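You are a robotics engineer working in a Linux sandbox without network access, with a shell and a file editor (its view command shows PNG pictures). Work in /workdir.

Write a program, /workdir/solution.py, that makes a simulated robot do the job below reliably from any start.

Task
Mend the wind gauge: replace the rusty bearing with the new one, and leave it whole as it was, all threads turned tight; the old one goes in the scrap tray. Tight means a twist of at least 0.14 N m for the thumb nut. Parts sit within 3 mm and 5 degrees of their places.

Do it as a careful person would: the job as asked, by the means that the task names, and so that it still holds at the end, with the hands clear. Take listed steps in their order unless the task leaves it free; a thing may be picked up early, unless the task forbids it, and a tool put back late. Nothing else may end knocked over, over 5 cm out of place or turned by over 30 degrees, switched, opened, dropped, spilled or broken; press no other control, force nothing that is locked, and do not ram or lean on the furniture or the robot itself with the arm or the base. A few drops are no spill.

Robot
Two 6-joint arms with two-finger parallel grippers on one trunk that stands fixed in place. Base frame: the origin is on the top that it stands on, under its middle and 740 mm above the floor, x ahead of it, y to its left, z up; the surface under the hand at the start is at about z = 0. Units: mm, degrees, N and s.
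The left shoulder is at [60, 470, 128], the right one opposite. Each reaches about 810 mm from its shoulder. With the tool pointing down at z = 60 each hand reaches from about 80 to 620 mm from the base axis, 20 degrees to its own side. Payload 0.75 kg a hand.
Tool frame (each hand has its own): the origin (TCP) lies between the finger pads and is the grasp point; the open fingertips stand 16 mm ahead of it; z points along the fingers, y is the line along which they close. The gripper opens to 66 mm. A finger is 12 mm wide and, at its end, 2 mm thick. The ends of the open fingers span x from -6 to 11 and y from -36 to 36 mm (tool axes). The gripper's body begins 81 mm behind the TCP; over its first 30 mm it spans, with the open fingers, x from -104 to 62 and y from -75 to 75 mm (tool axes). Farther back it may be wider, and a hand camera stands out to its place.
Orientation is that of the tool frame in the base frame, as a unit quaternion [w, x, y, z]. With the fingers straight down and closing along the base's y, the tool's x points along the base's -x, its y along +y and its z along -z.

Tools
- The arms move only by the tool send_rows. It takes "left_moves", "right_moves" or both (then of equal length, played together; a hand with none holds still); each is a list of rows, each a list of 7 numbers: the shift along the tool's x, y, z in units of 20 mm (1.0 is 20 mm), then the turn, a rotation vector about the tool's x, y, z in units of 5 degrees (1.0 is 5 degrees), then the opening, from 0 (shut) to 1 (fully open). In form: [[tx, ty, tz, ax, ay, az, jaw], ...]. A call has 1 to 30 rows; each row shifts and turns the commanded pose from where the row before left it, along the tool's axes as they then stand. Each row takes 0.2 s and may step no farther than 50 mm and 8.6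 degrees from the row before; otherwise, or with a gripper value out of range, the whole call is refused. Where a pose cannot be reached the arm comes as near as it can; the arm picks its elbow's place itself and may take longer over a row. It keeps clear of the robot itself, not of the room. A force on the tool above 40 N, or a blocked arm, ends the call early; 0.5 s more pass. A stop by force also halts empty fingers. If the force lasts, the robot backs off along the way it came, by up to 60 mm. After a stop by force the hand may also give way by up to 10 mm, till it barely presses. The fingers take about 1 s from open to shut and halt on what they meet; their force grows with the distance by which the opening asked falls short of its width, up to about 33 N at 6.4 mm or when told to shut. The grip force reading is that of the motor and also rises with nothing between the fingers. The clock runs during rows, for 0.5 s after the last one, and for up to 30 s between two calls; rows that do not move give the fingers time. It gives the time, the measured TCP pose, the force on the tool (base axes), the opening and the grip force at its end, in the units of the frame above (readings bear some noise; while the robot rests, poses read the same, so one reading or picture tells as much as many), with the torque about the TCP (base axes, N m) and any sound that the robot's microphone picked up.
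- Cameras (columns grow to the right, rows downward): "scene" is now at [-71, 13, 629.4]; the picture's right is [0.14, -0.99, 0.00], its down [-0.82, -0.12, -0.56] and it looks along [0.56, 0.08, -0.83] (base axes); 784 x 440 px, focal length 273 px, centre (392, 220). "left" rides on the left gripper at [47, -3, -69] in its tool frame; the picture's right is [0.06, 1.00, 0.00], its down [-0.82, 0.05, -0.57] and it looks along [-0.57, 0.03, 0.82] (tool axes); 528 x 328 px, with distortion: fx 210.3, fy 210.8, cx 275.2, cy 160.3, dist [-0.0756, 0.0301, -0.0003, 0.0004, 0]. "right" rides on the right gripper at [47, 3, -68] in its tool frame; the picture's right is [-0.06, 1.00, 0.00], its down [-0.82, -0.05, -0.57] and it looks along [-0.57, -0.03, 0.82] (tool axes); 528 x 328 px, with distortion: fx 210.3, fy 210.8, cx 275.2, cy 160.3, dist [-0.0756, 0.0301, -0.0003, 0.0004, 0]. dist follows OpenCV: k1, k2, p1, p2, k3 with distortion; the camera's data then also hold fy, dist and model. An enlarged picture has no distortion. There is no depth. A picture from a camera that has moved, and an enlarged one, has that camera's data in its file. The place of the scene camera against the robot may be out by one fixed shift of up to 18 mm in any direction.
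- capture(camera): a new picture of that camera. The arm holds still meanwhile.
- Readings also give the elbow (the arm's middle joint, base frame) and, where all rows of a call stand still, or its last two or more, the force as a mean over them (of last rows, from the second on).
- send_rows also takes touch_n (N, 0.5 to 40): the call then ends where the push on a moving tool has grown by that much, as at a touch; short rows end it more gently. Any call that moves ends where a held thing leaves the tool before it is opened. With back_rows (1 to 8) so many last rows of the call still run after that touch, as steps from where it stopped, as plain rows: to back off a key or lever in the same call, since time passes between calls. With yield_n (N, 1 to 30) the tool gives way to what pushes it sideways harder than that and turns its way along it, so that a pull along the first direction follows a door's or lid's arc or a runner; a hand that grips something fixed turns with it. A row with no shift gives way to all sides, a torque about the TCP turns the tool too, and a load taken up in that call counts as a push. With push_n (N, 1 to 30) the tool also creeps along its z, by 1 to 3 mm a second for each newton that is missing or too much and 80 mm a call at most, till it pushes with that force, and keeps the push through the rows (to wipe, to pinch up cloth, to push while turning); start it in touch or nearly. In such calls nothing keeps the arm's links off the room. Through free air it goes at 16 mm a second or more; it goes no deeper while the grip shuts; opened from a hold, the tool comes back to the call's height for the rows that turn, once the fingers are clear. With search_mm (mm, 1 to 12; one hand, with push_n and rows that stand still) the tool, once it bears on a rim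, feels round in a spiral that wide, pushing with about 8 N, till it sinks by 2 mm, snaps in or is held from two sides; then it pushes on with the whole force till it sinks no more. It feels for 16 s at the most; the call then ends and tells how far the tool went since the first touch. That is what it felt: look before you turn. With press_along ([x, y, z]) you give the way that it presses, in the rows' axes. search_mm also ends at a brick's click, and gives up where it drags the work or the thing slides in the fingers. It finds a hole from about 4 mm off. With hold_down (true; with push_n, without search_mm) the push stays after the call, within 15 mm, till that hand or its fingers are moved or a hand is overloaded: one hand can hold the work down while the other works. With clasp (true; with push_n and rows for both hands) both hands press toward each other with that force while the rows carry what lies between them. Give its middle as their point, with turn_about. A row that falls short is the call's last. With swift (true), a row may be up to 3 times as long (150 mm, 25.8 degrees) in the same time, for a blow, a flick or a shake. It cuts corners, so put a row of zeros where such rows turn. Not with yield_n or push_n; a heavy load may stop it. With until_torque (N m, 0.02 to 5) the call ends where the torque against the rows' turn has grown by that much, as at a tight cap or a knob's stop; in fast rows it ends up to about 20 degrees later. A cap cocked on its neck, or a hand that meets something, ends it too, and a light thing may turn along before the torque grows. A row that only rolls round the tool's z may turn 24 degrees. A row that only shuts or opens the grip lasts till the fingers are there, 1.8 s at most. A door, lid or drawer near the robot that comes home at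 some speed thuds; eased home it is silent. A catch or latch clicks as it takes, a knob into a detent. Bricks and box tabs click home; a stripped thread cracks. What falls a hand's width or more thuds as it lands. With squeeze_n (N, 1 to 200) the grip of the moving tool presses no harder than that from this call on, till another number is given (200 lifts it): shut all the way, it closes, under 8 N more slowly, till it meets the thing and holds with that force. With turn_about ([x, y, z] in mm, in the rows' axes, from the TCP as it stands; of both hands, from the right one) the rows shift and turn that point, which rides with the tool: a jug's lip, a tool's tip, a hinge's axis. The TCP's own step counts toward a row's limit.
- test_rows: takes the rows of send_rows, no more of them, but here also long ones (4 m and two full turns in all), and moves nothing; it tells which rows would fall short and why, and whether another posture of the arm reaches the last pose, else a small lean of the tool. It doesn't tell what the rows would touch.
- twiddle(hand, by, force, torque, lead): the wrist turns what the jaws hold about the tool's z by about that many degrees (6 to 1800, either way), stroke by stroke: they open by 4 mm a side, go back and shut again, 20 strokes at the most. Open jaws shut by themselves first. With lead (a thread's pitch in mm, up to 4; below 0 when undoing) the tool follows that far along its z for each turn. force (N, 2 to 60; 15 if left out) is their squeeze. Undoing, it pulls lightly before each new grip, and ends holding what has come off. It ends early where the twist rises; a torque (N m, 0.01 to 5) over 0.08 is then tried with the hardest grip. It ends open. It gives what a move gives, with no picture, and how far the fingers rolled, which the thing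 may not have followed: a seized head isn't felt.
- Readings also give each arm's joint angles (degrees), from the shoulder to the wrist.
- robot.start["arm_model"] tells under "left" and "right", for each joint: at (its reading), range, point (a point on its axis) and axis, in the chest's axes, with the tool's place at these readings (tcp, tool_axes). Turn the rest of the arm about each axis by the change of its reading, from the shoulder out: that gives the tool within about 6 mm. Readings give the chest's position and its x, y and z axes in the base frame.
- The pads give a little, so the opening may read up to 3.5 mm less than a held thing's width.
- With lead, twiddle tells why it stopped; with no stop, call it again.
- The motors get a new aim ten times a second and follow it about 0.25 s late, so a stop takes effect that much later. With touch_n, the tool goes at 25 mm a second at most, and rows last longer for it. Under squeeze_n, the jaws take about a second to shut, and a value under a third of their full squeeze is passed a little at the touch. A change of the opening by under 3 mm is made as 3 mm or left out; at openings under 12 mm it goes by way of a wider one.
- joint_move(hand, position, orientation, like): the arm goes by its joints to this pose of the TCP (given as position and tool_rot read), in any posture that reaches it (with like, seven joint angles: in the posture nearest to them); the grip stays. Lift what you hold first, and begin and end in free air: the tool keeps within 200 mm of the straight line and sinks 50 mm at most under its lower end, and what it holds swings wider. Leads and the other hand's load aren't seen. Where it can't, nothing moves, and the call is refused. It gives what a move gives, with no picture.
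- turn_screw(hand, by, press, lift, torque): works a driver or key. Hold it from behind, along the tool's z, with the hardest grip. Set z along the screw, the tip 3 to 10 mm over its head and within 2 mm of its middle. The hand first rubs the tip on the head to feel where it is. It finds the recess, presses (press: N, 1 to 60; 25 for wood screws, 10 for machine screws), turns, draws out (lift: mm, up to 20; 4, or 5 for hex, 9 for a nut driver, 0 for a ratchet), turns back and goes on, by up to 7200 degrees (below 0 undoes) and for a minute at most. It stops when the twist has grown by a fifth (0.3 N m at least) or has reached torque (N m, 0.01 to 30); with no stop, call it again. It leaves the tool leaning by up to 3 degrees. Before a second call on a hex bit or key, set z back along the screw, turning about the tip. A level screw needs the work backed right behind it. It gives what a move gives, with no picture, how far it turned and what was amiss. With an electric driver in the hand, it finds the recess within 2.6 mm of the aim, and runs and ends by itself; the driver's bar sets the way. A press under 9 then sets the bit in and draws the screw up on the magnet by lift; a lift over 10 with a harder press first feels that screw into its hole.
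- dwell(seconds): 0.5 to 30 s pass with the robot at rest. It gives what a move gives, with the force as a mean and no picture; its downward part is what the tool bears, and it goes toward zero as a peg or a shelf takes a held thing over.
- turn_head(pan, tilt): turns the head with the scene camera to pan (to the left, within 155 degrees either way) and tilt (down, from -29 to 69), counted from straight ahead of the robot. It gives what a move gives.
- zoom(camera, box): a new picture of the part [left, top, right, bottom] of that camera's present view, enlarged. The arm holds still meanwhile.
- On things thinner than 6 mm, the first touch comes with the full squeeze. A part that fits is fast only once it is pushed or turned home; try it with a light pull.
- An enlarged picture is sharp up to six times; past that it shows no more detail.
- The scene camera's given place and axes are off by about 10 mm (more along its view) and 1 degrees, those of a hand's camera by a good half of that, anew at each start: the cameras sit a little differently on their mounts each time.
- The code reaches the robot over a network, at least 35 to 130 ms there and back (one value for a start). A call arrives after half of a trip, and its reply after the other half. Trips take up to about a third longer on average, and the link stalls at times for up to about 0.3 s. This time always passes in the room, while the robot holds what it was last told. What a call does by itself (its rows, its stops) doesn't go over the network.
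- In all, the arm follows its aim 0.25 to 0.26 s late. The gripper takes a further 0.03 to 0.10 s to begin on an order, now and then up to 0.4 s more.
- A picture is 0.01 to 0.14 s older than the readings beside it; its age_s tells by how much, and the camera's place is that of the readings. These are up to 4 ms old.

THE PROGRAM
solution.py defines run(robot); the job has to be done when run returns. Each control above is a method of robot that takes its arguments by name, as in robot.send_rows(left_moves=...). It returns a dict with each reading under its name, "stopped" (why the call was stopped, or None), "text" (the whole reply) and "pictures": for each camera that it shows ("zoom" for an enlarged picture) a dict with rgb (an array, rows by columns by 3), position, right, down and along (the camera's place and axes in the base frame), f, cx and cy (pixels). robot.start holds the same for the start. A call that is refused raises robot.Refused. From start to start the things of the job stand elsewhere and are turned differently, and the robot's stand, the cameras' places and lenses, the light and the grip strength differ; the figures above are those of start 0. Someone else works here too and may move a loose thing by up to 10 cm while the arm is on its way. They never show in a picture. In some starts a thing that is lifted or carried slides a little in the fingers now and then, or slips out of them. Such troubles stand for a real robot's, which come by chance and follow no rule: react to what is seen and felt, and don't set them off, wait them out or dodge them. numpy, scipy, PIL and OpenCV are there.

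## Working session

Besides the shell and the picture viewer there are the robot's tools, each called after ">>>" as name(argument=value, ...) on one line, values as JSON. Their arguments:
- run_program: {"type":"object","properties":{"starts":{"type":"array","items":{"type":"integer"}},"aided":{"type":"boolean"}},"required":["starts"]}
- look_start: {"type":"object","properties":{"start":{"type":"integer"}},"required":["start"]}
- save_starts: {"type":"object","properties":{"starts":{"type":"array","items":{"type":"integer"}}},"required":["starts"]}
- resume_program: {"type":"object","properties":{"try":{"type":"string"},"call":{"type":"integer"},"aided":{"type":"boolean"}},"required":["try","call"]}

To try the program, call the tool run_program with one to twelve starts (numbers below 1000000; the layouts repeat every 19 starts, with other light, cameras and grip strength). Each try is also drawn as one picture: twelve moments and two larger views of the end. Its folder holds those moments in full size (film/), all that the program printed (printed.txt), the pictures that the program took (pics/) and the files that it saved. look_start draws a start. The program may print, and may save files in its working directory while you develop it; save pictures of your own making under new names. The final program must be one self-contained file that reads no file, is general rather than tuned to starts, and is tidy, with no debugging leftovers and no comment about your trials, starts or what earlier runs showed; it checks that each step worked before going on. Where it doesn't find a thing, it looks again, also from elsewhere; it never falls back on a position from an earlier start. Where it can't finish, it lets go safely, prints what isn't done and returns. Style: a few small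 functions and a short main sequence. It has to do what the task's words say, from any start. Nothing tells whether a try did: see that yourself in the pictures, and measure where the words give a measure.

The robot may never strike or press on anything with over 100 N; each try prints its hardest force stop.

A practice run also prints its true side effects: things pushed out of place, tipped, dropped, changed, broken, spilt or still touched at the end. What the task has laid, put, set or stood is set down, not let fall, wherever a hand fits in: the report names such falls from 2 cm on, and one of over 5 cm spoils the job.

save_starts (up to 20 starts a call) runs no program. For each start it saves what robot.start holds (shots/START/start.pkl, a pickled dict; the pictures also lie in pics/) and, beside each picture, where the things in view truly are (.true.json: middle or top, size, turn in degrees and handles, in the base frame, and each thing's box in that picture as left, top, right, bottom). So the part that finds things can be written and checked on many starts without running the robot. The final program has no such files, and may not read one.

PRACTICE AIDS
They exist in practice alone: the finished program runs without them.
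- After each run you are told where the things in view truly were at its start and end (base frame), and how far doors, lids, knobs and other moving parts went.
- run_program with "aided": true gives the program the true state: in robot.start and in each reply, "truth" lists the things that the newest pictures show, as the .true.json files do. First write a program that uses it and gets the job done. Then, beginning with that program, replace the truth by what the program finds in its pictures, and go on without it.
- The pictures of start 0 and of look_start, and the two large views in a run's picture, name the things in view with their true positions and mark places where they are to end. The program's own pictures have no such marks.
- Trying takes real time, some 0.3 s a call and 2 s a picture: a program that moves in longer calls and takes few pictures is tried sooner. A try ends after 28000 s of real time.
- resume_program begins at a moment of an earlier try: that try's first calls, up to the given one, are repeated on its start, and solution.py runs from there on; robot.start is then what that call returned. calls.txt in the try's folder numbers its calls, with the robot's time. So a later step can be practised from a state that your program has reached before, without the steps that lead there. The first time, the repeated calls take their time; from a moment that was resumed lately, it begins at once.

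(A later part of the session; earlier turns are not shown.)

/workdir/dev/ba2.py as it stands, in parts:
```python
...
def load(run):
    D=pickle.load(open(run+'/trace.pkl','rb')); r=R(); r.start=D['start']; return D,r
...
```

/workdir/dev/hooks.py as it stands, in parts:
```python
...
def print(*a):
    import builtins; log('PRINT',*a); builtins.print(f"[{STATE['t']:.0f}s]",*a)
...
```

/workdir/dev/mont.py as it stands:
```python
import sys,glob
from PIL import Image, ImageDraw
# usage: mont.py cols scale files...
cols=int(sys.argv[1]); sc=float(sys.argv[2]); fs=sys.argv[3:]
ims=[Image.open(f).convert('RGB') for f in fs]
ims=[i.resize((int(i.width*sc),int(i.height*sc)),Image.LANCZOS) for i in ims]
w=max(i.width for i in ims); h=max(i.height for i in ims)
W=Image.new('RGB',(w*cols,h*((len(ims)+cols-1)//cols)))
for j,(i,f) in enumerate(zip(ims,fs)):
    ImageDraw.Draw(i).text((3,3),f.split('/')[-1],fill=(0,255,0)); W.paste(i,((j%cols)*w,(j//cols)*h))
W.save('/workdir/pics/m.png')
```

```bash
cd /workdir; grep -n -A45 "==== new bearing" runs/018_start28/log.txt | cut -c1-150; grep -E "real" runs/018*/log.txt
```

```text
301:[386s c258] ==== new bearing home
302-[388s c259]   move r [ 27.  236.3 230.  -27.8  30.9   0.3] miss [-0.52 -0.7  -0.91] 0.3deg F [-1.3 -1.3 -5.9] o44.8 
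303-[397s c263] plan left tilt 30 [134.9  293.25   0.66] -> [325.98 -36.01  60.  ] barred 0 cpu 0.1
304-[397s c263] > reach_for left new bearing
305-[402s c264]   move l [-66.4 189.5 230.  -43.6  30.    0. ] miss [1.9  1.27 0.35] 0.5deg F [0.9 0.7 3. ] o58.9 
306-[404s c265]   move l [-66.4 189.5  71.3 -43.6  30.    0. ] miss [-1.16 -0.89  0.92] 0.4deg F [0.8 0.1 4.5] o58.9 
307-[404s c266]   fit60 steel+seal q=0.73 c=0.25 d=[ 1.44 -2.29  1.89 -0.   -0.   -0.  ] |z|=1.0
308-[407s c267]   move l [-66.3 192.1  45.2 -43.7  30.    0. ] miss [-0.92 -0.56  0.49] 0.6deg F [-0.1 -1.   4.7] o58.9 
309-[407s c268]   fit61 steel+seal q=0.82 c=0.16 d=[ 0.23 -0.16 -0.01 -0.   -0.    0.  ] |z|=0.1
310-[407s c268] PRINT Starting over: the new bearing isn't where it was.
311-[407s c268] > recover new bearing
312-[407s c268] > free_hand left
313-[410s c269]   move l [-66.6 192.3 230.  -44.   30.2   0. ] miss [-0.21  1.8  -2.59] 0.7deg F [-2.3  1.  -4.9] o58.9 
314-[420s c272] > free_hand right
315-[420s c272] > locate new bearing
316-[420s c274]   fit62 steel+seal q=0.70 c=0.81 d=[-3.11 -0.76  0.69  0.   -0.   -0.  ] |z|=0.6
317-[420s c274] > locate tray
318-[420s c276]   fit63 red q=0.56 c=0.76 d=[ 0.84  8.33 -2.49 -0.   -0.   -8.96] |z|=2.2
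319-[420s c278] plan left tilt 30 [134.89 293.24   0.69] -> [325.98 -36.01  60.  ] barred 0 cpu 0.1
320-[420s c278] > reach_for left new bearing
321-[429s c279]   move l [-66.4 189.5 230.  -43.6  30.   -0. ] miss [0.93 0.3  0.26] 0.4deg F [0.8 0.1 3.5] o58.9 
322-[431s c280]   move l [-66.4 189.5  71.3 -43.6  30.   -0. ] miss [-0.56 -1.67  0.08] 0.3deg F [1.  1.9 5. ] o58.9 
323-[431s c281]   fit64 steel+seal q=0.74 c=0.25 d=[ 1.75 -2.38  1.88 -0.   -0.    0.  ] |z|=1.1
324-[434s c282]   move l [-66.2 192.3  45.2 -43.8  30.    0. ] miss [-2.32  0.04  0.18] 0.7deg F [ 0.1 -1.   2.5] o58.9 
325-[434s c283]   move l [-66.2 192.3  45.2 -43.8  30.    0. ] miss [ 0.11 -0.52  0.19] 0.4deg F [-5.4  2.2 -1. ] o58.9 
326-[434s c284]   fit65 steel+seal q=0.82 c=0.15 d=[-0.05  0.07 -0.06 -0.    0.    0.  ] |z|=0.1
327-[434s c284] PRINT Starting over: the new bearing isn't where it was.
328-[434s c284] > recover new bearing
329-[434s c284] > free_hand left
330-[438s c285]   move l [-66.2 192.9 230.  -44.1  30.    0. ] miss [ 1.86  0.5  -2.06] 1.0deg F [ 1.6  1.1 -4.4] o58.9 
331-[448s c288] > free_hand right
332-[448s c288] > locate new bearing
333-[448s c290]   fit66 steel+seal q=0.70 c=0.82 d=[-3.12 -0.77  0.72  0.   -0.   -0.  ] |z|=0.6
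334-[448s c290] > locate tray
335-[448s c292]   fit67 red q=0.57 c=0.76 d=[ 0.81  8.3  -2.52 -0.   -0.   -8.97] |z|=2.2
336-[448s c294] plan left tilt 30 [134.88 293.23   0.72] -> [325.98 -36.01  60.  ] barred 0 cpu 0.1
337-[448s c294] > reach_for left new bearing
338-[457s c295]   move l [-66.4 189.5 230.  -43.6  30.    0. ] miss [ 1.03  0.88 -1.32] 0.7deg F [0.6 0.8 4.4] o58.9 
339-[459s c296]   move l [-66.4 189.5  71.3 -43.6  30.    0. ] miss [-0.78 -1.26  0.59] 0.8deg F [ 0.2 -0.6  4.7] o58.9 
340-[459s c297]   fit68 steel+seal q=0.73 c=0.24 d=[ 1.49 -2.22  1.98  0.    0.   -0.  ] |z|=1.1
341-[461s c298]   move l [-66.3 192.1  45.3 -43.7  30.    0. ] miss [ 0.42 -0.99  0.65] 0.3deg F [ 0.5 -0.7  4.1] o58.9 
342-[461s c299]   fit69 steel+seal q=0.82 c=0.16 d=[-0.2  -0.18 -0.19 -0.    0.    0.  ] |z|=0.2
343-[461s c299] PRINT Starting over: the new bearing isn't where it was.
344-[461s c299] > recover new bearing
345-[461s c299] > free_hand left
346-[464s c300]   move l [-66.3 193.2 230.  -44.1  30.    0.3] miss [ 0.53  1.11 -0.49] 0.6deg F [ 1.1  1.2 -5.7] o58.9 
runs/018_start19/log.txt:[438s c301] real 781.3998079299927 cpu 76.955367576
runs/018_start25/log.txt:[849s c595] real 1310.185908317566 cpu 93.701973356
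runs/018_start26/log.txt:[1268s c886] real 1889.905603647232 cpu 163.904544347
runs/018_start28/log.txt:[633s c393] real 980.4472758769989 cpu 84.373997488
```

```bash
cd /workdir; grep -n -B22 -m1 "PRINT Starting over: the gauge" runs/018_start26/log.txt | cut -c1-150; echo ....; grep -n -B32 -A12 -m1 "PRINT Starting over: the hood" runs/018_start26/log.txt | cut -c1-150
```

```text
546-[658s c470]   move l [-37.9 521.6  17.9   7.1  20.    0. ] miss [-0.05  1.31 -0.31] 0.5deg F [-8.5  7.1  1.1] o56.2 
547-[659s c471]   move l [-37.9 521.6  17.9   7.1  20.    0. ] miss [1.39 0.2  1.15] 0.6deg F [ 9.7 -8.1 -2.7] o56.2 
548-[660s c472]   move l [-37.9 521.6  17.9   7.1  20.    0. ] miss [ 0.3   0.18 -1.14] 0.3deg F [-8.9  6.1  1. ] o56.2 
549-[660s c472] > grasp left rotor
550-[661s c473] > lift left
551-[665s c474]   move l [-37.8 522.2 230.    6.8  19.3   0.3] miss [ 1.    1.67 -3.05] 0.6deg F [-11.4   8.1  -6. ] o30.2 
552-[665s c475]   fit108 black q=0.56 c=0.73 d=[ 0.53 -0.54  1.81  1.13  0.63 -6.17] |z|=2.5
553-[665s c475]   fit109 black q=0.66 c=0.77 d=[ 0.49 -0.43  1.93  1.44 -0.43 -7.32] |z|=1.0
554-[665s c475]   fit110 black q=0.66 c=0.76 d=[ 0.55 -0.45  1.88  1.66 -0.31 -7.15] |z|=0.7
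555-[665s c475] hold True [ 0.5  -0.38  3.02  1.44 -0.44 -7.01] o 30.2 truth ([469.0, 127.0, 230.0], -109.0, 2)
556-[665s c475] > slide_on left 
557-[665s c475] > thread_on left 
558-[665s c475] > aim_at_mast left 
559-[665s c475] > hover left  
560-[671s c477]   move l [-67.5 436.4 230.  -64.1  20.7  -1.4] miss [ 1.19  1.83 -2.42] 0.8deg F [ 0.7 -0.7 -2.4] o30.2 
561-[671s c478]   fit111 black q=0.72 c=0.73 d=[ 0.21 -0.05 -0.08 -0.34 -0.58  0.23] |z|=0.3
562-[671s c478] hold True [ 0.7  -0.46  2.95  1.07 -1.   -6.79] o 30.2 truth ([216.0, 71.0, 229.0], 150.0, 0)
563-[671s c479]   fit112 blue+white+steel+orange+brass q=0.50 c=0.43 d=[-1.54  0.67 -0.73  0.03  0.23 -0.13] |z|=0.9
564-[673s c480]   move l [-67.5 436.3 224.6 -64.3  20.1  -1.6] miss [ 2.58 -1.28 -1.73] 0.3deg F [ 0.8 -0.6  3.2] o30.2 
565-[674s c481]   move l [-67.5 436.3 224.6 -64.3  20.1  -1.6] miss [ 1.22  0.68 -1.3 ] 0.2deg F [ 6.6 -7.7  1.3] o30.2 
566-[675s c482]   move l [-67.5 436.3 224.6 -64.3  20.1  -1.6] miss [ 0.24 -0.29  0.93] 0.1deg F [ 0.5  1.1 -4.5] o30.2 
567-[675s c483]   fit113 blue+white+steel+orange+brass q=0.50 c=0.45 d=[ 0.21 -0.09  0.05 -0.03 -0.01 -0.04] |z|=0.5
568:[675s c483] PRINT Starting over: the gauge isn't seen.
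....
828-[976s c685]   move l [-72.5 274.1 230.    2.6   9.8   0.2] miss [ 2.19  0.72 -1.96] 0.6deg F [-1.3  0.5 -4.6] o42.7 
829-[976s c686]   fit183 yellow q=0.90 c=0.81 d=[ 0.02  0.8  -0.57  0.37  0.03  0.  ] |z|=0.7
830-[976s c686] hold True [ 0.02  0.46 -0.44 -0.08  0.2   0.26] o 42.7 truth ([147.0, 206.0, 215.0], -67.0, 0)
831-[976s c686] > slide_on left 
832-[976s c686] > thread_on left 
833-[976s c686] > aim_at_mast left 
834-[976s c686] > hover left  
835-[979s c688]   move l [-67.8 437.  230.   47.5   9.9   0.2] miss [ 2.47 -0.19 -2.54] 0.6deg F [-4.4  9.8 -5.4] o42.7 
836-[979s c689]   fit184 yellow q=0.90 c=0.85 d=[ 0.04  0.13  0.07  0.32 -0.07  0.  ] |z|=0.2
837-[979s c689] hold True [ 0.05  0.59 -0.37  0.24  0.13  0.26] o 42.7 truth ([228.0, 60.0, 215.0], -17.0, 0)
838-[979s c690]   fit185 blue+white+steel+orange+brass+ q=0.73 c=0.64 d=[ 1.39 -0.13 -0.3   0.11 -0.03 -0.15] |z|=0.8
839-[981s c691]   move l [-67.8 437.  225.7  47.5  10.2   0.1] miss [ 1.91  0.59 -1.8 ] 0.4deg F [  4.7 -11.2   4. ] o42.7 
840-[982s c692]   move l [-67.8 437.  225.7  47.5  10.2   0.1] miss [ 0.59  0.84 -0.64] 0.3deg F [ 0.2  0.9 -5.1] o42.7 
841-[983s c693]   move l [-67.8 437.  225.7  47.5  10.2   0.1] miss [ 0.11 -1.46  0.99] 0.5deg F [ 3.6 -5.6 -0.7] o42.7 
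842-[984s c694]   move l [-67.8 437.  225.7  47.5  10.2   0.1] miss [-0.02 -0.85  0.01] 0.5deg F [  3.1 -11.6   3.2] o42.7 
843-[984s c695]   fit186 blue+white+steel+orange+brass+ q=0.73 c=0.64 d=[ 0.1  -0.01 -0.06  0.02 -0.   -0.05] |z|=0.4
844-[986s c696]   move l [-67.8 437.  225.7  47.5  10.2   0.1] miss [0.67 0.87 0.17] 0.4deg F [ 1.5 -1.3  2.8] o42.7 
845-[988s c697]   move l [-67.8 437.  225.7  47.5  10.2   0.1] miss [-1.24  0.16  0.04] 0.3deg F [-2.2  7.7 -4.2] o42.7 
846-[988s c698]   move l [-67.8 437.  225.7  47.5  10.2   0.1] miss [-0.84 -0.76  1.15] 0.3deg F [-3.8  9.1 -4. ] o42.7 
847-[989s c699]   move l [-67.8 437.  225.7  47.5  10.2   0.1] miss [-0.79  0.21  0.64] 0.3deg F [-1.5  2.2  0. ] o42.7 
848-[989s c700]   fit187 yellow q=0.89 c=0.84 d=[-0.    0.04  0.05  0.04  0.    0.  ] |z|=0.0
849-[989s c700] hold True [ 0.05  0.64 -0.33  0.28  0.13  0.26] o 42.7 truth ([226.0, 60.0, 214.0], -18.0, 0)
850-[991s c701]   move l [-67.8 437.1 219.7  47.5  10.3   0.1] miss [1.01 0.36 1.78] 0.4deg F [ 1.2 -1.6  4. ] o42.7 
851-[992s c702]   move l [-67.8 437.1 219.7  47.5  10.3   0.1] miss [-1.1  -0.17 -1.67] 0.3deg F [  5.2 -10.5   3.6] o42.7 
852-[993s c703]   move l [-67.8 437.1 219.7  47.5  10.3   0.1] miss [ 0.61  1.28 -1.27] 0.5deg F [ 1.7 -1.5 -4.5] o42.7 
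853-[994s c704]   move l [-67.8 437.1 219.7  47.5  10.3   0.1] miss [-1.49  0.   -1.12] 0.5deg F [ 0.  -1.6 -4.2] o42.7 
854-[994s c705]   move l [-67.8 437.1 219.7  47.5  10.3   0.1] miss [ 0.82  0.48 -0.57] 0.3deg F [-0.1 -2.8 -3.5] o42.7 
855-[995s c706]   move l [-67.8 437.1 219.7  47.5  10.3   0.1] miss [1.11 0.29 1.08] 0.4deg F [ 1.   0.6 -5.3] o42.7 
856-[998s c707]   move l [-67.8 437.1 202.7  47.5  10.3   0.1] miss [-0.06 -1.21  3.07] 0.8deg F [0.4 0.5 4. ] o42.7 
857-[999s c708]   move l [-67.8 437.1 189.7  47.5  10.3   0.1] miss [-0.41 -0.98 13.02] 1.2deg F [-0.9  0.3 15.3] o42.7 
858-[999s c708] > lower left 
859-[1000s c709]   move l [-67.8 437.1 183.2  47.5  10.3   0.1] miss [-0.06 -0.45 18.45] 2.0deg F [-2.1  1.8 21.1] o42.7 
860:[1000s c709] PRINT Starting over: the hood doesn't go down.
861-[1000s c709] > recover hood
862-[1000s c709] > free_hand left
863-[1003s c711]   move l [-67.9 436.8 198.6  47.8  10.5  -0.6] miss [ 0.79 -0.32 -0.51] 0.3deg F [ 0.4 -0.1 -4.6] o42.7 
864-[1003s c711] > lift left
865-[1004s c712]   move l [-67.8 437.4 230.   48.   10.5  -0.5] miss [ 0.53 -0.75  1.4 ] 0.4deg F [-4.7 10.  -5.7] o42.7 
866-[1004s c713]   fit188 yellow q=0.85 c=0.82 d=[-0.02  1.07  0.52  7.74 -0.03  0.02] |z|=2.1
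867-[1004s c713] hold True [0.03 1.7  0.2  8.02 0.12 0.27] o 42.7 truth ([227.0, 58.0, 220.0], -17.0, 7)
868-[1004s c713] > set_down left 
869-[1004s c713] > hover left  
870-[1008s c715]   move l [-73.  270.5 230.    2.7  18.    0.1] miss [ 1.17 -3.96  1.53] 0.3deg F [ 0.7 -7.1  3.8] o42.7 
871-[1010s c716]   move l [-73.  270.5  49.1   2.7  18.    0.1] miss [ 1.27 -0.14  3.43] 0.4deg F [-0.9 -1.8  4.3] o42.7 
872-[1010s c717]   fit189 yellow q=0.92 c=0.75 d=[ 0.   -0.21 -0.11 -0.23 -0.05 -0.  ] |z|=0.2
```

```bash
cd /workdir; python3 dev/mont.py 3 1 runs/018_start28/fit060.jpg runs/018_start28/fit061.jpg runs/018_start28/fit063.jpg runs/018_start26/fit113.jpg runs/018_start26/fit186.jpg runs/018_start26/fit187.jpg && echo ok; python3 - <<'EOF'
import pickle
d=pickle.load(open('/workdir/runs/018_start19/trace.pkl','rb'))
m=d['start']['arm_model']['left']
for k,v in m.items(): print(k,v)
EOF
```

```text
ok
at [35.15, -19.87, 0.0, 77.68, 0.01, 123.1, 35.18]
range [[-175.0, 175.0], [-104.0, 70.0], [0.0, 0.0], [2.0, 178.0], [-175.0, 175.0], [-105.0, 126.0], [-175.0, 175.0]]
point [[60.0, 470.0, -48.0], [60.0, 470.0, 0.0], [60.0, 470.0, 0.0], [22.4, 496.5, 302.4], [160.8, 399.0, 409.0], [230.0, 350.3, 462.2], [228.7, 351.2, 357.5]]
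axis [[0.0, 0.0, -1.0], [0.5757, 0.8177, 0.0], [0.0, 0.0, 0.0], [0.5757, 0.8177, 0.0], [-0.692, 0.4872, -0.5327], [0.5757, 0.8177, -0.0001], [0.013, -0.009, 0.9999]]
slides [False, False, False, False, False, False, False]
tcp [227.5, 352.1, 262.5]
tool_axes [[-0.9999, -0.0015, 0.0122], [-0.0013, 1.0, 0.0091], [-0.0122, 0.0091, -0.9999]]
```

View /workdir/pics/m.png

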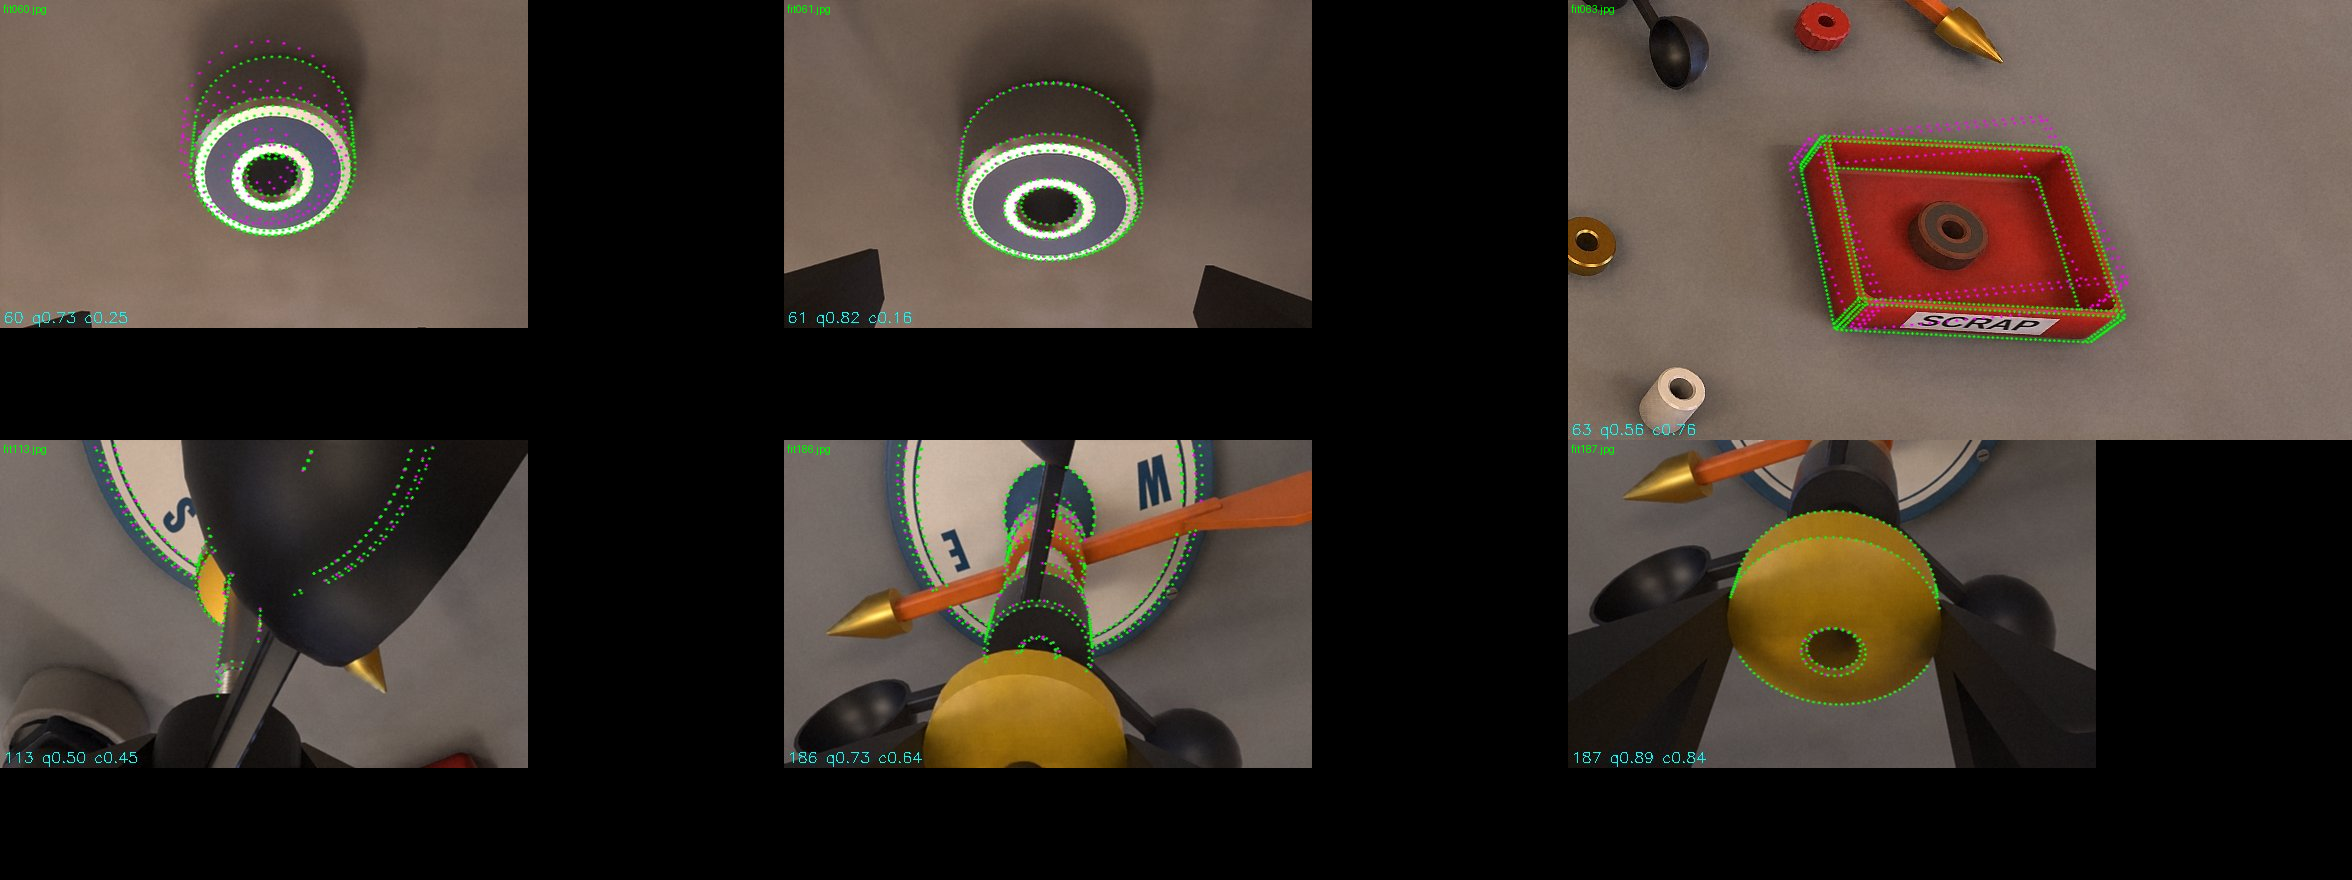

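```bash
cd /workdir; grep -rhi -E "short|limit" runs/00[2-9]*/printed.txt runs/01[0-5]*/printed.txt | cut -c1-330 | sort | uniq -c | sort -rn | head -30; python3 - <<'EOF'
import pickle
L=pickle.load(open('/workdir/dev/layouts.pkl','rb'))
print(type(L)); 
for k in (L if isinstance(L,dict) else range(len(L))): 
    print(k, str(L[k])[:260])
EOF
```

```text
      1 {'stopped': None, 'text': "left hand would fall short: row 2 (row 2: the arm can't take that pose from this posture; short by 66.0 mm and 0.0 degrees; another posture of the arm reaches the last pose)", 'left hand would fall short': "row 2 (row 2: the arm can't take that pose from this posture; short by 66.0 mm and 0.0 degrees; 
<class 'dict'>
0 {'G': array([276., 160.]), 'b': [34.0, 307.0, 7.0], 'leaf': {'name': 'leaflet', 'centre': [520.0, 423.0, 133.0], 'size': [420.0, 193.0, 265.0], 'yaw': -75.0, 'tilt': 0, 'foot_top_z': [0.0, 265.0], 'box': [133, 93, 371, 285]}, 'tray': array([ 226., -170.])}
1 {'G': array([226.,  60.]), 'b': [261.0, 274.0, 7.0], 'leaf': None, 'tray': array([ 176., -270.])}
2 {'G': array([226., 160.]), 'b': [75.0, 272.0, 7.0], 'leaf': {'name': 'leaflet', 'centre': [485.0, 425.0, 133.0], 'size': [420.0, 193.0, 265.0], 'yaw': -81.0, 'tilt': 0, 'foot_top_z': [0.0, 265.0], 'box': [224, 83, 495, 259]}, 'tray': array([ 176., -170.])}
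3 {'G': array([226., 110.]), 'b': [196.0, 348.0, 7.0], 'leaf': {'name': 'leaflet', 'centre': [413.0, 414.0, 133.0], 'size': [420.0, 193.0, 265.0], 'yaw': -90.0, 'tilt': 0, 'foot_top_z': [0.0, 265.0], 'box': [191, 84, 473, 259]}, 'tray': array([ 176., -220.])}
4 {'G': array([276., 110.]), 'b': [185.0, 314.0, 7.0], 'leaf': {'name': 'leaflet', 'centre': [478.0, 513.0, 133.0], 'size': [420.0, 193.0, 265.0], 'yaw': -87.0, 'tilt': 0, 'foot_top_z': [0.0, 265.0], 'box': [275, 111, 543, 284]}, 'tray': array([ 226., -220.])}
5 {'G': array([226.,  60.]), 'b': [57.0, 278.0, 7.0], 'leaf': {'name': 'leaflet', 'centre': [392.0, 515.0, 133.0], 'size': [420.0, 193.0, 265.0], 'yaw': -93.0, 'tilt': 0, 'foot_top_z': [0.0, 265.0], 'box': [306, 58, 555, 246]}, 'tray': array([ 176., -270.])}
6 {'G': array([226., 160.]), 'b': [394.0, 121.0, 7.0], 'leaf': {'name': 'leaflet', 'centre': [505.0, 444.0, 133.0], 'size': [420.0, 193.0, 265.0], 'yaw': -86.0, 'tilt': 0, 'foot_top_z': [0.0, 265.0], 'box': [237, 100, 498, 274]}, 'tray': array([ 176., -170.])}
7 {'G': array([226.,  60.]), 'b': [169.0, 380.0, 7.0], 'leaf': {'name': 'leaflet', 'centre': [419.0, 496.0, 133.0], 'size': [420.0, 193.0, 265.0], 'yaw': -80.0, 'tilt': 0, 'foot_top_z': [0.0, 265.0], 'box': [298, 54, 555, 249]}, 'tray': array([ 176., -270.])}
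8 {'G': array([276., 110.]), 'b': [198.0, 399.0, 7.0], 'leaf': {'name': 'leaflet', 'centre': [470.0, 488.0, 133.0], 'size': [420.0, 193.0, 265.0], 'yaw': -93.0, 'tilt': 0, 'foot_top_z': [0.0, 265.0], 'box': [242, 80, 507, 266]}, 'tray': array([ 226., -220.])}
9 {'G': array([326., -40.]), 'b': [142.0, 289.0, 7.0], 'leaf': {'name': 'leaflet', 'centre': [510.0, 403.0, 133.0], 'size': [420.0, 193.0, 265.0], 'yaw': -81.0, 'tilt': 0, 'foot_top_z': [0.0, 265.0], 'box': [80, 109, 365, 294]}, 'tray': array([ 276., -370.])}
10 {'G': array([226.,  60.]), 'b': [294.0, 202.0, 7.0], 'leaf': None, 'tray': array([ 176., -270.])}
11 {'G': array([226., 110.]), 'b': [233.0, 248.0, 7.0], 'leaf': {'name': 'leaflet', 'centre': [436.0, 494.0, 133.0], 'size': [420.0, 193.0, 265.0], 'yaw': -79.0, 'tilt': 0, 'foot_top_z': [0.0, 265.0], 'box': [261, 64, 554, 258]}, 'tray': array([ 176., -220.])}
12 {'G': array([276., 110.]), 'b': [273.0, 246.0, 7.0], 'leaf': {'name': 'leaflet', 'centre': [420.0, 543.0, 133.0], 'size': [420.0, 193.0, 265.0], 'yaw': -86.0, 'tilt': 0, 'foot_top_z': [0.0, 265.0], 'box': [315, 68, 554, 246]}, 'tray': array([ 226., -220.])}
13 {'G': array([276., 160.]), 'b': [165.0, 363.0, 7.0], 'leaf': {'name': 'leaflet', 'centre': [505.0, 485.0, 133.0], 'size': [420.0, 193.0, 265.0], 'yaw': -76.0, 'tilt': 0, 'foot_top_z': [0.0, 265.0], 'box': [247, 108, 547, 306]}, 'tray': array([ 226., -170.])}
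14 {'G': array([326.,  60.]), 'b': [103.0, 301.0, 7.0], 'leaf': None, 'tray': array([ 276., -270.])}
15 {'G': array([276., 110.]), 'b': [139.0, 344.0, 7.0], 'leaf': {'name': 'leaflet', 'centre': [515.0, 467.0, 133.0], 'size': [420.0, 193.0, 265.0], 'yaw': -79.0, 'tilt': 0, 'foot_top_z': [0.0, 265.0], 'box': [222, 113, 468, 290]}, 'tray': array([ 226., -220.])}
16 {'G': array([226.,  10.]), 'b': [129.0, 256.0, 7.0], 'leaf': {'name': 'leaflet', 'centre': [440.0, 367.0, 133.0], 'size': [420.0, 193.0, 265.0], 'yaw': -94.0, 'tilt': 0, 'foot_top_z': [0.0, 265.0], 'box': [21, 68, 345, 275]}, 'tray': array([ 176., -320.])}
17 {'G': array([276., 110.]), 'b': [181.0, 255.0, 7.0], 'leaf': {'name': 'leaflet', 'centre': [506.0, 390.0, 133.0], 'size': [420.0, 193.0, 265.0], 'yaw': -91.0, 'tilt': 0, 'foot_top_z': [0.0, 265.0], 'box': [240, 111, 498, 279]}, 'tray': array([ 226., -220.])}
18 {'G': array([276., 110.]), 'b': [147.0, 166.0, 7.0], 'leaf': {'name': 'leaflet', 'centre': [498.0, 442.0, 133.0], 'size': [420.0, 193.0, 265.0], 'yaw': -82.0, 'tilt': 0, 'foot_top_z': [0.0, 265.0], 'box': [270, 109, 553, 290]}, 'tray': array([ 226., -220.])}
```

```bash
cd /workdir; ls dev; grep -rl "fall short" runs/*/printed.txt runs/*/log.txt runs/*/calls.txt 2>/dev/null; for r in 003_start4 004_start4; do head -c 1800 runs/$r/printed.txt; echo; echo ----; done
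```

```text
__pycache__
a3.py
a3b.py
a4.py
a5.py
a6.py
a7.py
a8.py
aid.py
ba.py
ba2.py
ba4.pkl
build.sh
col.py
e1.py
e2.py
e3.py
e4.py
e5.py
e6.py
e7.py
fing.py
geo.py
hooks.py
kin.py
layouts.pkl
lib0.py
main.py
main_v1.py
main_v2.py
main_v3.py
mont.py
moved.py
p1.py
p2.py
plot.py
res4.pkl
sim_plan.py
t1.py
t2.py
t3.py
t4.py
t_leaf.py
tools.py
vis0.py
runs/006_start16/printed.txt
 err [ 2.37  0.45 -1.4 ] [ 0.39 -0.05  0.19] f [ 4.4 -7.   3.5] t 3.6
 err [ 0.27 -0.65 -0.5 ] [ 0.18 -0.22  0.14] f [ 5.4 -4.   1.8] t 4.4
 err [-2.43 -0.85  1.2 ] [-0.31  0.13 -0.26] f [ 2.3 -6.9  2.6] t 5.2
 err [-2.03 -0.45  1.  ] [-0.1  -0.21 -0.54] f [ 1.  -3.3  2.8] t 6.0
time_s: 6.0
left_position: [243.1, 161.0, 253.0]
left_tool_rot: [0.334, 0.459, 0.801, -0.19]
left_contact_force: [1.0, -3.3, 2.8]
left_wrist_torque: [0.04, 0.09, 0.03]
left_opening: 66.0
left_gripper_force: 0.0
left_joint angles: [59.3, -26.6, 0.0, 122.2, 0.1, 39.3, -0.4]
left_elbow: [19.0, 540.0, 423.0]
right_position: [300.4, -469.9, 324.3]
right_tool_rot: [-0.008, 0.003, 1.0, 0.0]
right_contact_force: [0.8, -0.3, 0.3]
right_wrist_torque: [0.05, 0.08, 0.02]
right_opening: 66.0
right_gripper_force: 0.2
right_joint angles: [0.0, -19.0, 0.0, 91.0, 0.0, 109.0, 0.2]
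right_elbow: [18.0, -469.9, 430.8]
left joints allow a turn about the tool's z of: [170.0, -170.0]
chest position: [-0.2, -0.1, 128.0]
chest axes: [[1.0, 0.0, 0.0], [0.0, 1.0, 0.0], [0.0, 0.0, 1.0]]
head pan, tilt: [-6.1, 54.0]
dict_keys([])
[0, 0, 0] [ 0.   0.1 -0.1]
[0, 0, 0] [ 0.   0.  -0.1]
0 1
[[ 0.1  0.9  1.4  0.4  1.2  0.9  0.4  0.4]
 [ 0.2  0.4  1.  -0.2  0.6  0.3 -0.3  0. ]
 [-0.2  0.2  0.   0.3 -0.8 -0.2 -1.  -0.4]]
0 -1
[[ 0.3  0.4  0.5  0.   0.1 -0.3 -1.2 -0.4]
 [ 0.1  0.2  0.3  0.6  0.  -0.1 -0.2  0. ]
 [-0.2  0.1 -0.2 -0.4  0.   0.   0.4  1. ]]
1 1
[[-0.1 -0.7 -0.3 -0.8 -0.6 -0.9  0.  -0.3]
 [ 0.   0.8  0.2  0.9  0.2  0.9  0.1  1.1]
 [-0.1  0.4  0.2  0.2  0.  -0.1 -0.1  0.1]]
1 -1
[[ 0.   0.3  0.2  1.  -0.7  0.4  0.3 -0.5]
 [ 0.1  0.2  0.1  0.5 -0.6 -0.5 -0.3 -0.8]
 [-0.1 -0.1 -0.1 -0.2 -0.3 -0.6 -0.7 -1.1]]
2 1
[[-0.5  0.1  0.   0.  -0.1 -0.1  0.1 -0.2]
 [-0.5 -0.1 -0.2  0.1  0.1  0.  -0.1  0.2]
 [-0.2  1.3  0.3  0.9  0.1
----
 err [  0.14  -3.86 -10.  ] [-1.65  0.16 -0.5 ] f [-2.1 -6.4 -3.6] t 4.2
 err [0.47 4.73 9.1 ] [ 0.8  -0.7   0.49] f [-1.2  0.7  4.1] t 5.7
 err [ 0.27 -0.17  0.5 ] [ 0.13 -0.16 -0.13] f [-1.   0.5  3.4] t 7.1
 err [ 1.67 -0.87 -0.8 ] [-0.03 -0.02 -0.35] f [-0.2  1.7  4. ] t 8.5
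 err [-2.25  1.67 -8.  ] [-1.2   0.47  0.35] f [ 3.1  8.2 -2.7] t 9.7
 err [-2.35 -3.83 -5.1 ] [-0.53 -0.04  0.53] f [ 0.4 -0.5 -4.5] t 11.9
 err [ 1.44 -3.07  9.5 ] [ 0.56 -0.08 -0.28] f [ -3.5 -10.5  -4.8] t 13.5
 err [ 1.97 -0.39 -1.8 ] [ 0.07 -0.11 -0.44] f [ -2.5 -11.   -3. ] t 14.6
 err [  0.6    5.21 -10.2 ] [-0.83  0.64  0.06] f [ 0.3  0.9 -5. ] t 16.1
 err [-1.15 -3.33 11.1 ] [ 1.27 -0.59  0.19] f [ -4.1 -10.5  -6.8] t 17.6
 err [ 0.44  3.74 -4.6 ] [-0.84  0.36  0.04] f [3.  9.8 1.3] t 19.3
 err [-0.8   1.52  2.  ] [ 0.22 -0.05 -0.42] f [ 4.2  8.5 -2. ] t 21.0
 err [-1.8  -3.98 -6.1 ] [0.04 0.1  0.31] f [-0.7 -0.4 -4.8] t 22.6
 err [ 2.18 -2.25  9.7 ] [ 0.58 -0.22 -0.03] f [ -4.1 -12.   -7.7] t 24.8
66.0
40.0
26.0
13.0
0.0
 err [-2.7 -0.3 -3. ] [1.03 0.34 0.11] f [-5.8  1.  -5.9] t 36.6
 err [ 2.47  1.75 -1.3 ] [0.49 0.05 0.79] f [ 4.4 -6.2  4.3] t 40.2
 err [-3.61  3.55 -3.  ] [ 0.59  0.16 -0.34] f [-2.1  6.6 -3.2] t 41.5
 err [ 0.96 -1.03  0.8 ] [-0.45 -0.48 -0.58] f [-4.5  9.1 -6.9] t 43.0
 err [ 0.7 -2.2  2. ] [-0.1   0.06 -0.04] f [-5.6 10.8 -6.6] t 45.1
 err [ 0.07  0.02 -0.5 ] [-0.04  0.16 -0.04] f [-6.8 13.1 -9.2] t 46.2
 err [ 0.73 -0.65  1.  ] [ 0.17  0.3  -0.04] f [-6.3 12.1 -8.7] t 47.3
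 err [ 1.91 -3.69 -3.3 ] [0.49 0.16 0.13] f [  7.6 -11.5   5.1] t 49.4
 err [-4.5 -1.2  1.3] [-0.68 -0.18 -0.11] f [ 5.3 -7.2  4.7] t 52.9
 err [2.56 2.38 4.2 ] [-0.5  -0.41  0.04] f [ 2.4 -1.4  3.1] t 56.2
 err [-2.55 -1.05 -0.7 ] [ 0.4  -0.02  0.24] f [ 1.9 -6.3  3.5] t 58.3
 err [-2.92  3.
----
```

```bash
cd /workdir; cat dev/e4.py | head -50; cut -c1-420 runs/006_start16/printed.txt | head -30; for r in 005_start4 007_start4; do echo $r; cut -c1-200 runs/$r/printed.txt | head -30; done
```

```text
import time
def run(robot):
    L=Arm(robot,'left'); out=[]
    def test(p,R):
        rows=L.rows(np.array([p[0],p[1],300.]),R,step=1e4,turn=1e4)
        rows.append([*map(float,R.T@np.array([0,0,p[2]-300.])/20),0,0,0,1])
        return robot.test_rows(left_moves=rows)
    r=test((180,110,20),aim(-70,45)); print({k:v for k,v in r.items()})
    r=test((250,110,20),aim(-70,45)); print(r['text'])
    t=time.time()
    for tilt,z in ((0,20),(30,20)):
        print('tilt',tilt,'z',z)
        for x in range(320,-121,-40):
            s=''
            for y in range(440,-1,-40):
                p=(x,y,z); r=test(p,aim(azim('left',p),tilt)); out.append((tilt,p,r['text']))
                tx=r['text']; s+=' '+('.' if 'short' not in tx or 'no row' in tx.lower() else 'B' if 'body' in tx else 'x')
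            print(f'{x:5d}',s)
    pickle.dump(out,open('t.pkl','wb'))
{'stopped': None, 'text': "left hand would fall short: row 2 (row 2: the arm can't take that pose from this posture; short by 66.0 mm and 0.0 degrees; another posture of the arm reaches the last pose)", 'left hand would fall short': "row 2 (row 2: the arm can't take that pose from this posture; short by 66.0 mm and 0.0 degrees; another posture of the arm reaches the last pose)", 'pictures': {}}
every row is in reach
tilt 0 z 20
  320  . . . . . . . . . . x x
  280  . . . . . . . . . . x x
  240  . . . . . . . . . . . x
  200  . . . . . . . . . . . x
  160  B B . . . . . . . . B B
  120  B B B . . . B B B B B B
   80  B B B B B B B B B B B B
   40  B B B B B B B B B B B B
    0  B B B B B B B B B B B B
  -40  B B B B B B B B B B B B
  -80  B B B B B B B B B B B B
 -120  B B B B B B B B B B B B
tilt 30 z 20
  320  . . . . . . . . . . . .
  280  . . . . . . . . . . . .
  240  B B . . . . . . . . . .
  200  B B B B . . . . . . . .
  160  B B B B . . . . . . B B
  120  x x B B B . B B B B B B
   80  x x B B B B B B B B B B
   40  x x x B B B B B B B B B
    0  x x B B B B B B B B B B
  -40  x x B B B B B B B B B B
  -80  x x B B B B B B B B B B
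 -120  x x x B B B B B B B B B
005_start4
 err [  1.    -4.49 -10.5 ] [-1.63 -0.09 -0.38] f [-2.5 -8.1 -3.9] t 4.0
 err [-1.2  0.  -3.8] [ 1.6   0.34 -0.11] f [-5.5  0.9 -5.7] t 72.4
 err [ 2.65  1.95 -0.2 ] [ 0.24 -0.27  0.62] f [ 3.1 -5.1  4.9] t 76.0
 err [-2.1 -1.1 -1. ] [-1.15  0.23 -0.46] f [-6.8 -1.2 -7.7] t 143.7
007_start4
```

```bash
cd /workdir; python3 - <<'EOF'
import pickle,re
out=pickle.load(open('runs/006_start16/t.pkl','rb'))
for tilt,p,t in out:
    if tilt==0 and p[0] in(120,80,40,0,-40) and p[1] in (320,280,200,120): print(p,t[:260])
EOF
cut -c1-300 runs/006_start16/printed.txt | tail -5; cat dev/e5.py | head -40; cut -c1-200 runs/007_start16/printed.txt | head -40
```

```text
(120, 320, 20) every row is in reach
(120, 280, 20) every row is in reach
(120, 200, 20) left hand would fall short: row 1, 2 (row 1: the arm would meet the robot's body; short by 8.0 mm and 2.0 degrees; no clear posture reaches the last pose from here; it does with the tool turned by [-3.0, 15.0, 0.0] degrees about the base axes)
(120, 120, 20) left hand would fall short: row 1, 2 (row 1: the arm would meet the robot's body; short by 37.0 mm and 8.0 degrees; no clear posture reaches the last pose from here; it does with the tool turned by [-3.0, 15.0, 0.0] degrees about the base axes)
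(80, 320, 20) left hand would fall short: row 1, 2 (row 1: the arm would meet the robot's body; short by 19.0 mm and 6.0 degrees; no clear posture reaches the last pose from here; it does with the tool turned by [-2.0, 15.0, 0.0] degrees about the base axes)
(80, 280, 20) left hand would fall short: row 1, 2 (row 1: the arm would meet the robot's body; short by 30.0 mm and 9.0 degrees; no clear posture reaches the last pose from here; it does with the tool turned by [-2.0, 15.0, 0.0] degrees about the base axes)
(80, 200, 20) left hand would fall short: row 1, 2 (row 1: the arm would meet the robot's body; short by 57.0 mm and 14.0 degrees; no clear posture reaches the last pose from here; it does with the tool turned by [-1.0, 15.0, 0.0] degrees about the base axes)
(80, 120, 20) left hand would fall short: row 1, 2 (row 1: the arm would meet the robot's body; short by 88.0 mm and 19.0 degrees; no clear posture reaches the last pose from here; it does with the tool turned by [-2.0, 30.0, 0.0] degrees about the base axes)
(40, 320, 20) left hand would fall short: row 1, 2 (row 1: the arm would meet the robot's body; short by 60.0 mm and 19.0 degrees; no clear posture reaches the last pose from here; it does with the tool turned by [4.0, 30.0, 0.0] degrees about the base axes)
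(40, 280, 20) left hand would fall short: row 1, 2 (row 1: the arm would meet the robot's body; short by 72.0 mm and 21.0 degrees; no clear posture reaches the last pose from here; it does with the tool turned by [3.0, 30.0, 0.0] degrees about the base axes)
(40, 200, 20) left hand would fall short: row 1, 2 (row 1: the arm would meet the robot's body; short by 99.0 mm and 25.0 degrees; no clear posture reaches the last pose from here; it does with the tool turned by [2.0, 30.0, 0.0] degrees about the base axes)
(40, 120, 20) left hand would fall short: row 1, 2 (row 1: the arm would meet the robot's body; short by 134.0 mm and 28.0 degrees; no clear posture reaches the last pose from here)
(0, 320, 20) left hand would fall short: row 1, 2 (row 1: the arm would meet the robot's body; short by 98.0 mm and 32.0 degrees; no clear posture reaches the last pose from here)
(0, 280, 20) left hand would fall short: row 1, 2 (row 1: the arm would meet the robot's body; short by 111.0 mm and 34.0 degrees; no clear posture reaches the last pose from here)
(0, 200, 20) left hand would fall short: row 1, 2 (row 1: the arm would meet the robot's body; short by 140.0 mm and 35.0 degrees; no clear posture reaches the last pose from here)
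(0, 120, 20) left hand would fall short: row 1, 2 (row 1: the arm would meet the robot's body; short by 174.0 mm and 37.0 degrees; no clear posture reaches the last pose from here)
(-40, 320, 20) left hand would fall short: row 1, 2 (row 1: the arm would meet the robot's body; short by 136.0 mm and 45.0 degrees; no clear posture reaches the last pose from here)
(-40, 280, 20) left hand would fall short: row 1, 2 (row 1: the arm would meet the robot's body; short by 150.0 mm and 45.0 degrees; no clear posture reaches the last pose from here)
(-40, 200, 20) left hand would fall short: row 1, 2 (row 1: the arm would meet the robot's body; short by 178.0 mm and 45.0 degrees; no clear posture reaches the last pose from here)
(-40, 120, 20) left hand would fall short: row 1, 2 (row 1: the arm would meet the robot's body; short by 213.0 mm and 47.0 degrees; no clear posture reaches the last pose from here)
   40  x x x B B B B B B B B B
    0  x x B B B B B B B B B B
  -40  x x B B B B B B B B B B
  -80  x x B B B B B B B B B B
 -120  x x x B B B B B B B B B

def run(robot):
    parts=make_parts(); base=parts[0]
    G=np.array([t['centre'] for t in robot.start['truth'] if t['name']=='thumb nut'][0]); G[2]=0
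    import copy
    shapes=list(base.shapes[:2])
    for p in parts[2:]:
        for s in p.shapes:
            s=copy.copy(s); s.frame=up(p.seat)@s.frame; shapes.append(s)
    T=pose(G)@turn('z',-90)
    rng=np.random.default_rng(1)
    for side in ('left','right'):
        A=Arm(robot,side); home=A.tool(); az=heading(G-A.shoulder)
        cur=A.coordinates(home)
        A.move(hand_pose(cur[:3]-[0,0,20],0,10),25)
        n=0
        while n<22:
            tilt=rng.uniform(0,38); yaw=az+rng.uniform(-60,60)*(n>2); z=rng.uniform(250,300); d=rng.uniform(-20,130)
            H=hand_pose(G+[0,0,z]-d*turn('z',yaw)[:3,0],yaw,tilt)
            if A.path(A.tool(),H,20) is None or (side=='left' and H[0,3]>330 and H[1,3]>150): continue
            if n%2: A.settle(H,step=25)
            else: A.move(H,25)
            if n<2: A.mount=A.given_mount; A.find_fingers(); log('mount',tw(A.given_mount,A.mount))
            v=A.look(hull(shapes,T),15); A.doubt[:6,:6]+=np.eye(6)*0.3
            A.measure(v,shapes,T); log('err',A.error,'q',A.q,'band',A.band)
            n+=1
        A.move(home,30)
```

```bash
cd /workdir; grep -B4 -A2 -h -E "left the tool" runs/01[2-8]*/log.txt | cut -c1-175 | head -70; grep -c "left the tool" runs/01[1-8]*/log.txt
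```

```text
[274s c166] truth ([276.0, 116.0, 97.0], -90.0, 0) [276.13 109.83  73.9 ] -90.17587437698349
[274s c166] > grasp left vane
[276s c167] gap 30.8
[276s c167] > lift left
[278s c168]   ! send_rows stopped in row 7 (left hand): the held thing left the tool; the commanded pose is now the measured one ['stopped in row 7 (left hand): the held thing
[278s c168]   move l [-59.1 415.9 228.    8.7  29.9   0. ] miss [  0.03   0.21 -70.96] 0.9deg F [ 1.6 -2.9  1. ] o9.7 STOPPED
[278s c168] Traceback (most recent call last):
--
[290s c166] truth ([226.0, 10.0, 114.0], -91.0, 0) [225.6   10.08  98.52] -90.00007962487165
[290s c166] > grasp left spacer
[291s c167] gap 20.8
[291s c167] > lift left
[293s c168]   ! send_rows stopped in row 7 (left hand): the held thing left the tool; the commanded pose is now the measured one ['stopped in row 7 (left hand): the held thing
[293s c168]   move l [-70.2 489.  228.   19.9  15.4   0.2] miss [  0.38   0.23 -43.54] 0.8deg F [ 2.3 -6.3  5. ] o9.8 STOPPED
[293s c168] SLIP
--
[401s c243]   fit57 orange+brass q=0.83 c=0.81 d=[ 0.17  0.01  0.   -0.   -0.    0.21] |z|=0.3
[404s c244]   move l [-66.6 450.2  98.   16.7  30.    0. ] miss [-0.7   0.33  0.71] 0.2deg F [ 1.2 -1.8  4.9] o55.5 
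[404s c244] > grasp left vane
[406s c245] > lift left
[408s c246]   ! send_rows stopped in row 7 (left hand): the held thing left the tool; the commanded pose is now the measured one ['stopped in row 7 (left hand): the held thing
[408s c246]   move l [-66.7 449.4 230.   16.7  29.9   0. ] miss [  0.34   0.06 -73.45] 0.7deg F [ 1.1 -2.5  6.5] o9.8 STOPPED
[408s c246] PRINT Starting over: the vane slipped out.
--
[533s c320]   move l [-48.2 365.8  20.5  38.2  30.    0. ] miss [-0.26  1.17 -0.21] 0.4deg F [ 3.6 -8.2 -2.4] o58.8 
[534s c321]   move l [-48.2 365.8  20.5  38.2  30.    0. ] miss [0.02 0.35 0.04] 0.3deg F [-2.9  6.8  0.9] o58.8 
[534s c321] > grasp left new bearing
[535s c322] > lift left
[538s c323]   ! send_rows stopped in row 8 (left hand): the held thing left the tool; the commanded pose is now the measured one ['stopped in row 8 (left hand): the held thing
[538s c323]   move l [-48.4 365.4 230.   38.3  29.8   0. ] miss [   0.42    1.65 -125.03] 0.5deg F [-0.7 -0.4  0.3] o0.0 STOPPED
[538s c323] PRINT Starting over: the new bearing slipped out.
--
[624s c380]   move r [ 54.6 495.9  22.  -14.5  30.    0. ] miss [ 0.57 -1.25 -1.35] 0.2deg F [ 6.3  7.2 -3. ] o55.5 
[625s c381]   move r [ 54.6 495.9  22.  -14.5  30.    0. ] miss [ 0.96 -0.    0.2 ] 0.3deg F [ 2.2  1.  -4.3] o55.5 
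[625s c381] > grasp right vane
[626s c382] > lift right
[628s c383]   ! send_rows stopped in row 5 (right hand): the held thing left the tool; the commanded pose is now the measured one ['stopped in row 5 (right hand): the held thi
[628s c383]   move r [ 54.6 497.6 230.  -15.1  30.3   0.3] miss [   0.67   -0.57 -159.86] 0.3deg F [ 0.6 -0.4  0.5] o0.0 STOPPED
[628s c383] PRINT Starting over: the vane slipped out.
--
[532s c381]   fit89 brass q=0.84 c=0.72 d=[-0.34 -0.37 -0.07  0.   -0.    0.  ] |z|=0.3
[533s c382]   move l [-68.  215.7  20.8   8.   15.   -0. ] miss [ 0.18  0.09 -0.4 ] 0.1deg F [ 2.3 -0.3  4.5] o53.8 
[533s c382] > grasp left bush
[534s c383] > lift left
[537s c384]   ! send_rows stopped in row 10 (left hand): the held thing left the tool; the commanded pose is now the measured one ['stopped in row 10 (left hand): the held thi
[537s c384]   move l [-68.  215.2 230.    8.2  15.   -0.2] miss [  -0.04   -0.44 -105.17] 0.1deg F [1.2 2.3 1.2] o0.0 STOPPED
[537s c384] PRINT Starting over: the bush slipped out.
runs/011_start4/log.txt:0
runs/012_start16/log.txt:0
runs/012_start4/log.txt:1
runs/013_start16/log.txt:1
runs/013_start4/log.txt:0
runs/014_start0/log.txt:0
runs/014_start10/log.txt:0
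runs/015_start0/log.txt:0
runs/015_start10/log.txt:0
runs/015_start6/log.txt:0
runs/015_start7/log.txt:0
runs/016_start10/log.txt:3
runs/016_start4/log.txt:0
runs/017_start23/log.txt:0
runs/018_start19/log.txt:0
runs/018_start25/log.txt:1
runs/018_start26/log.txt:0
runs/018_start28/log.txt:0
```

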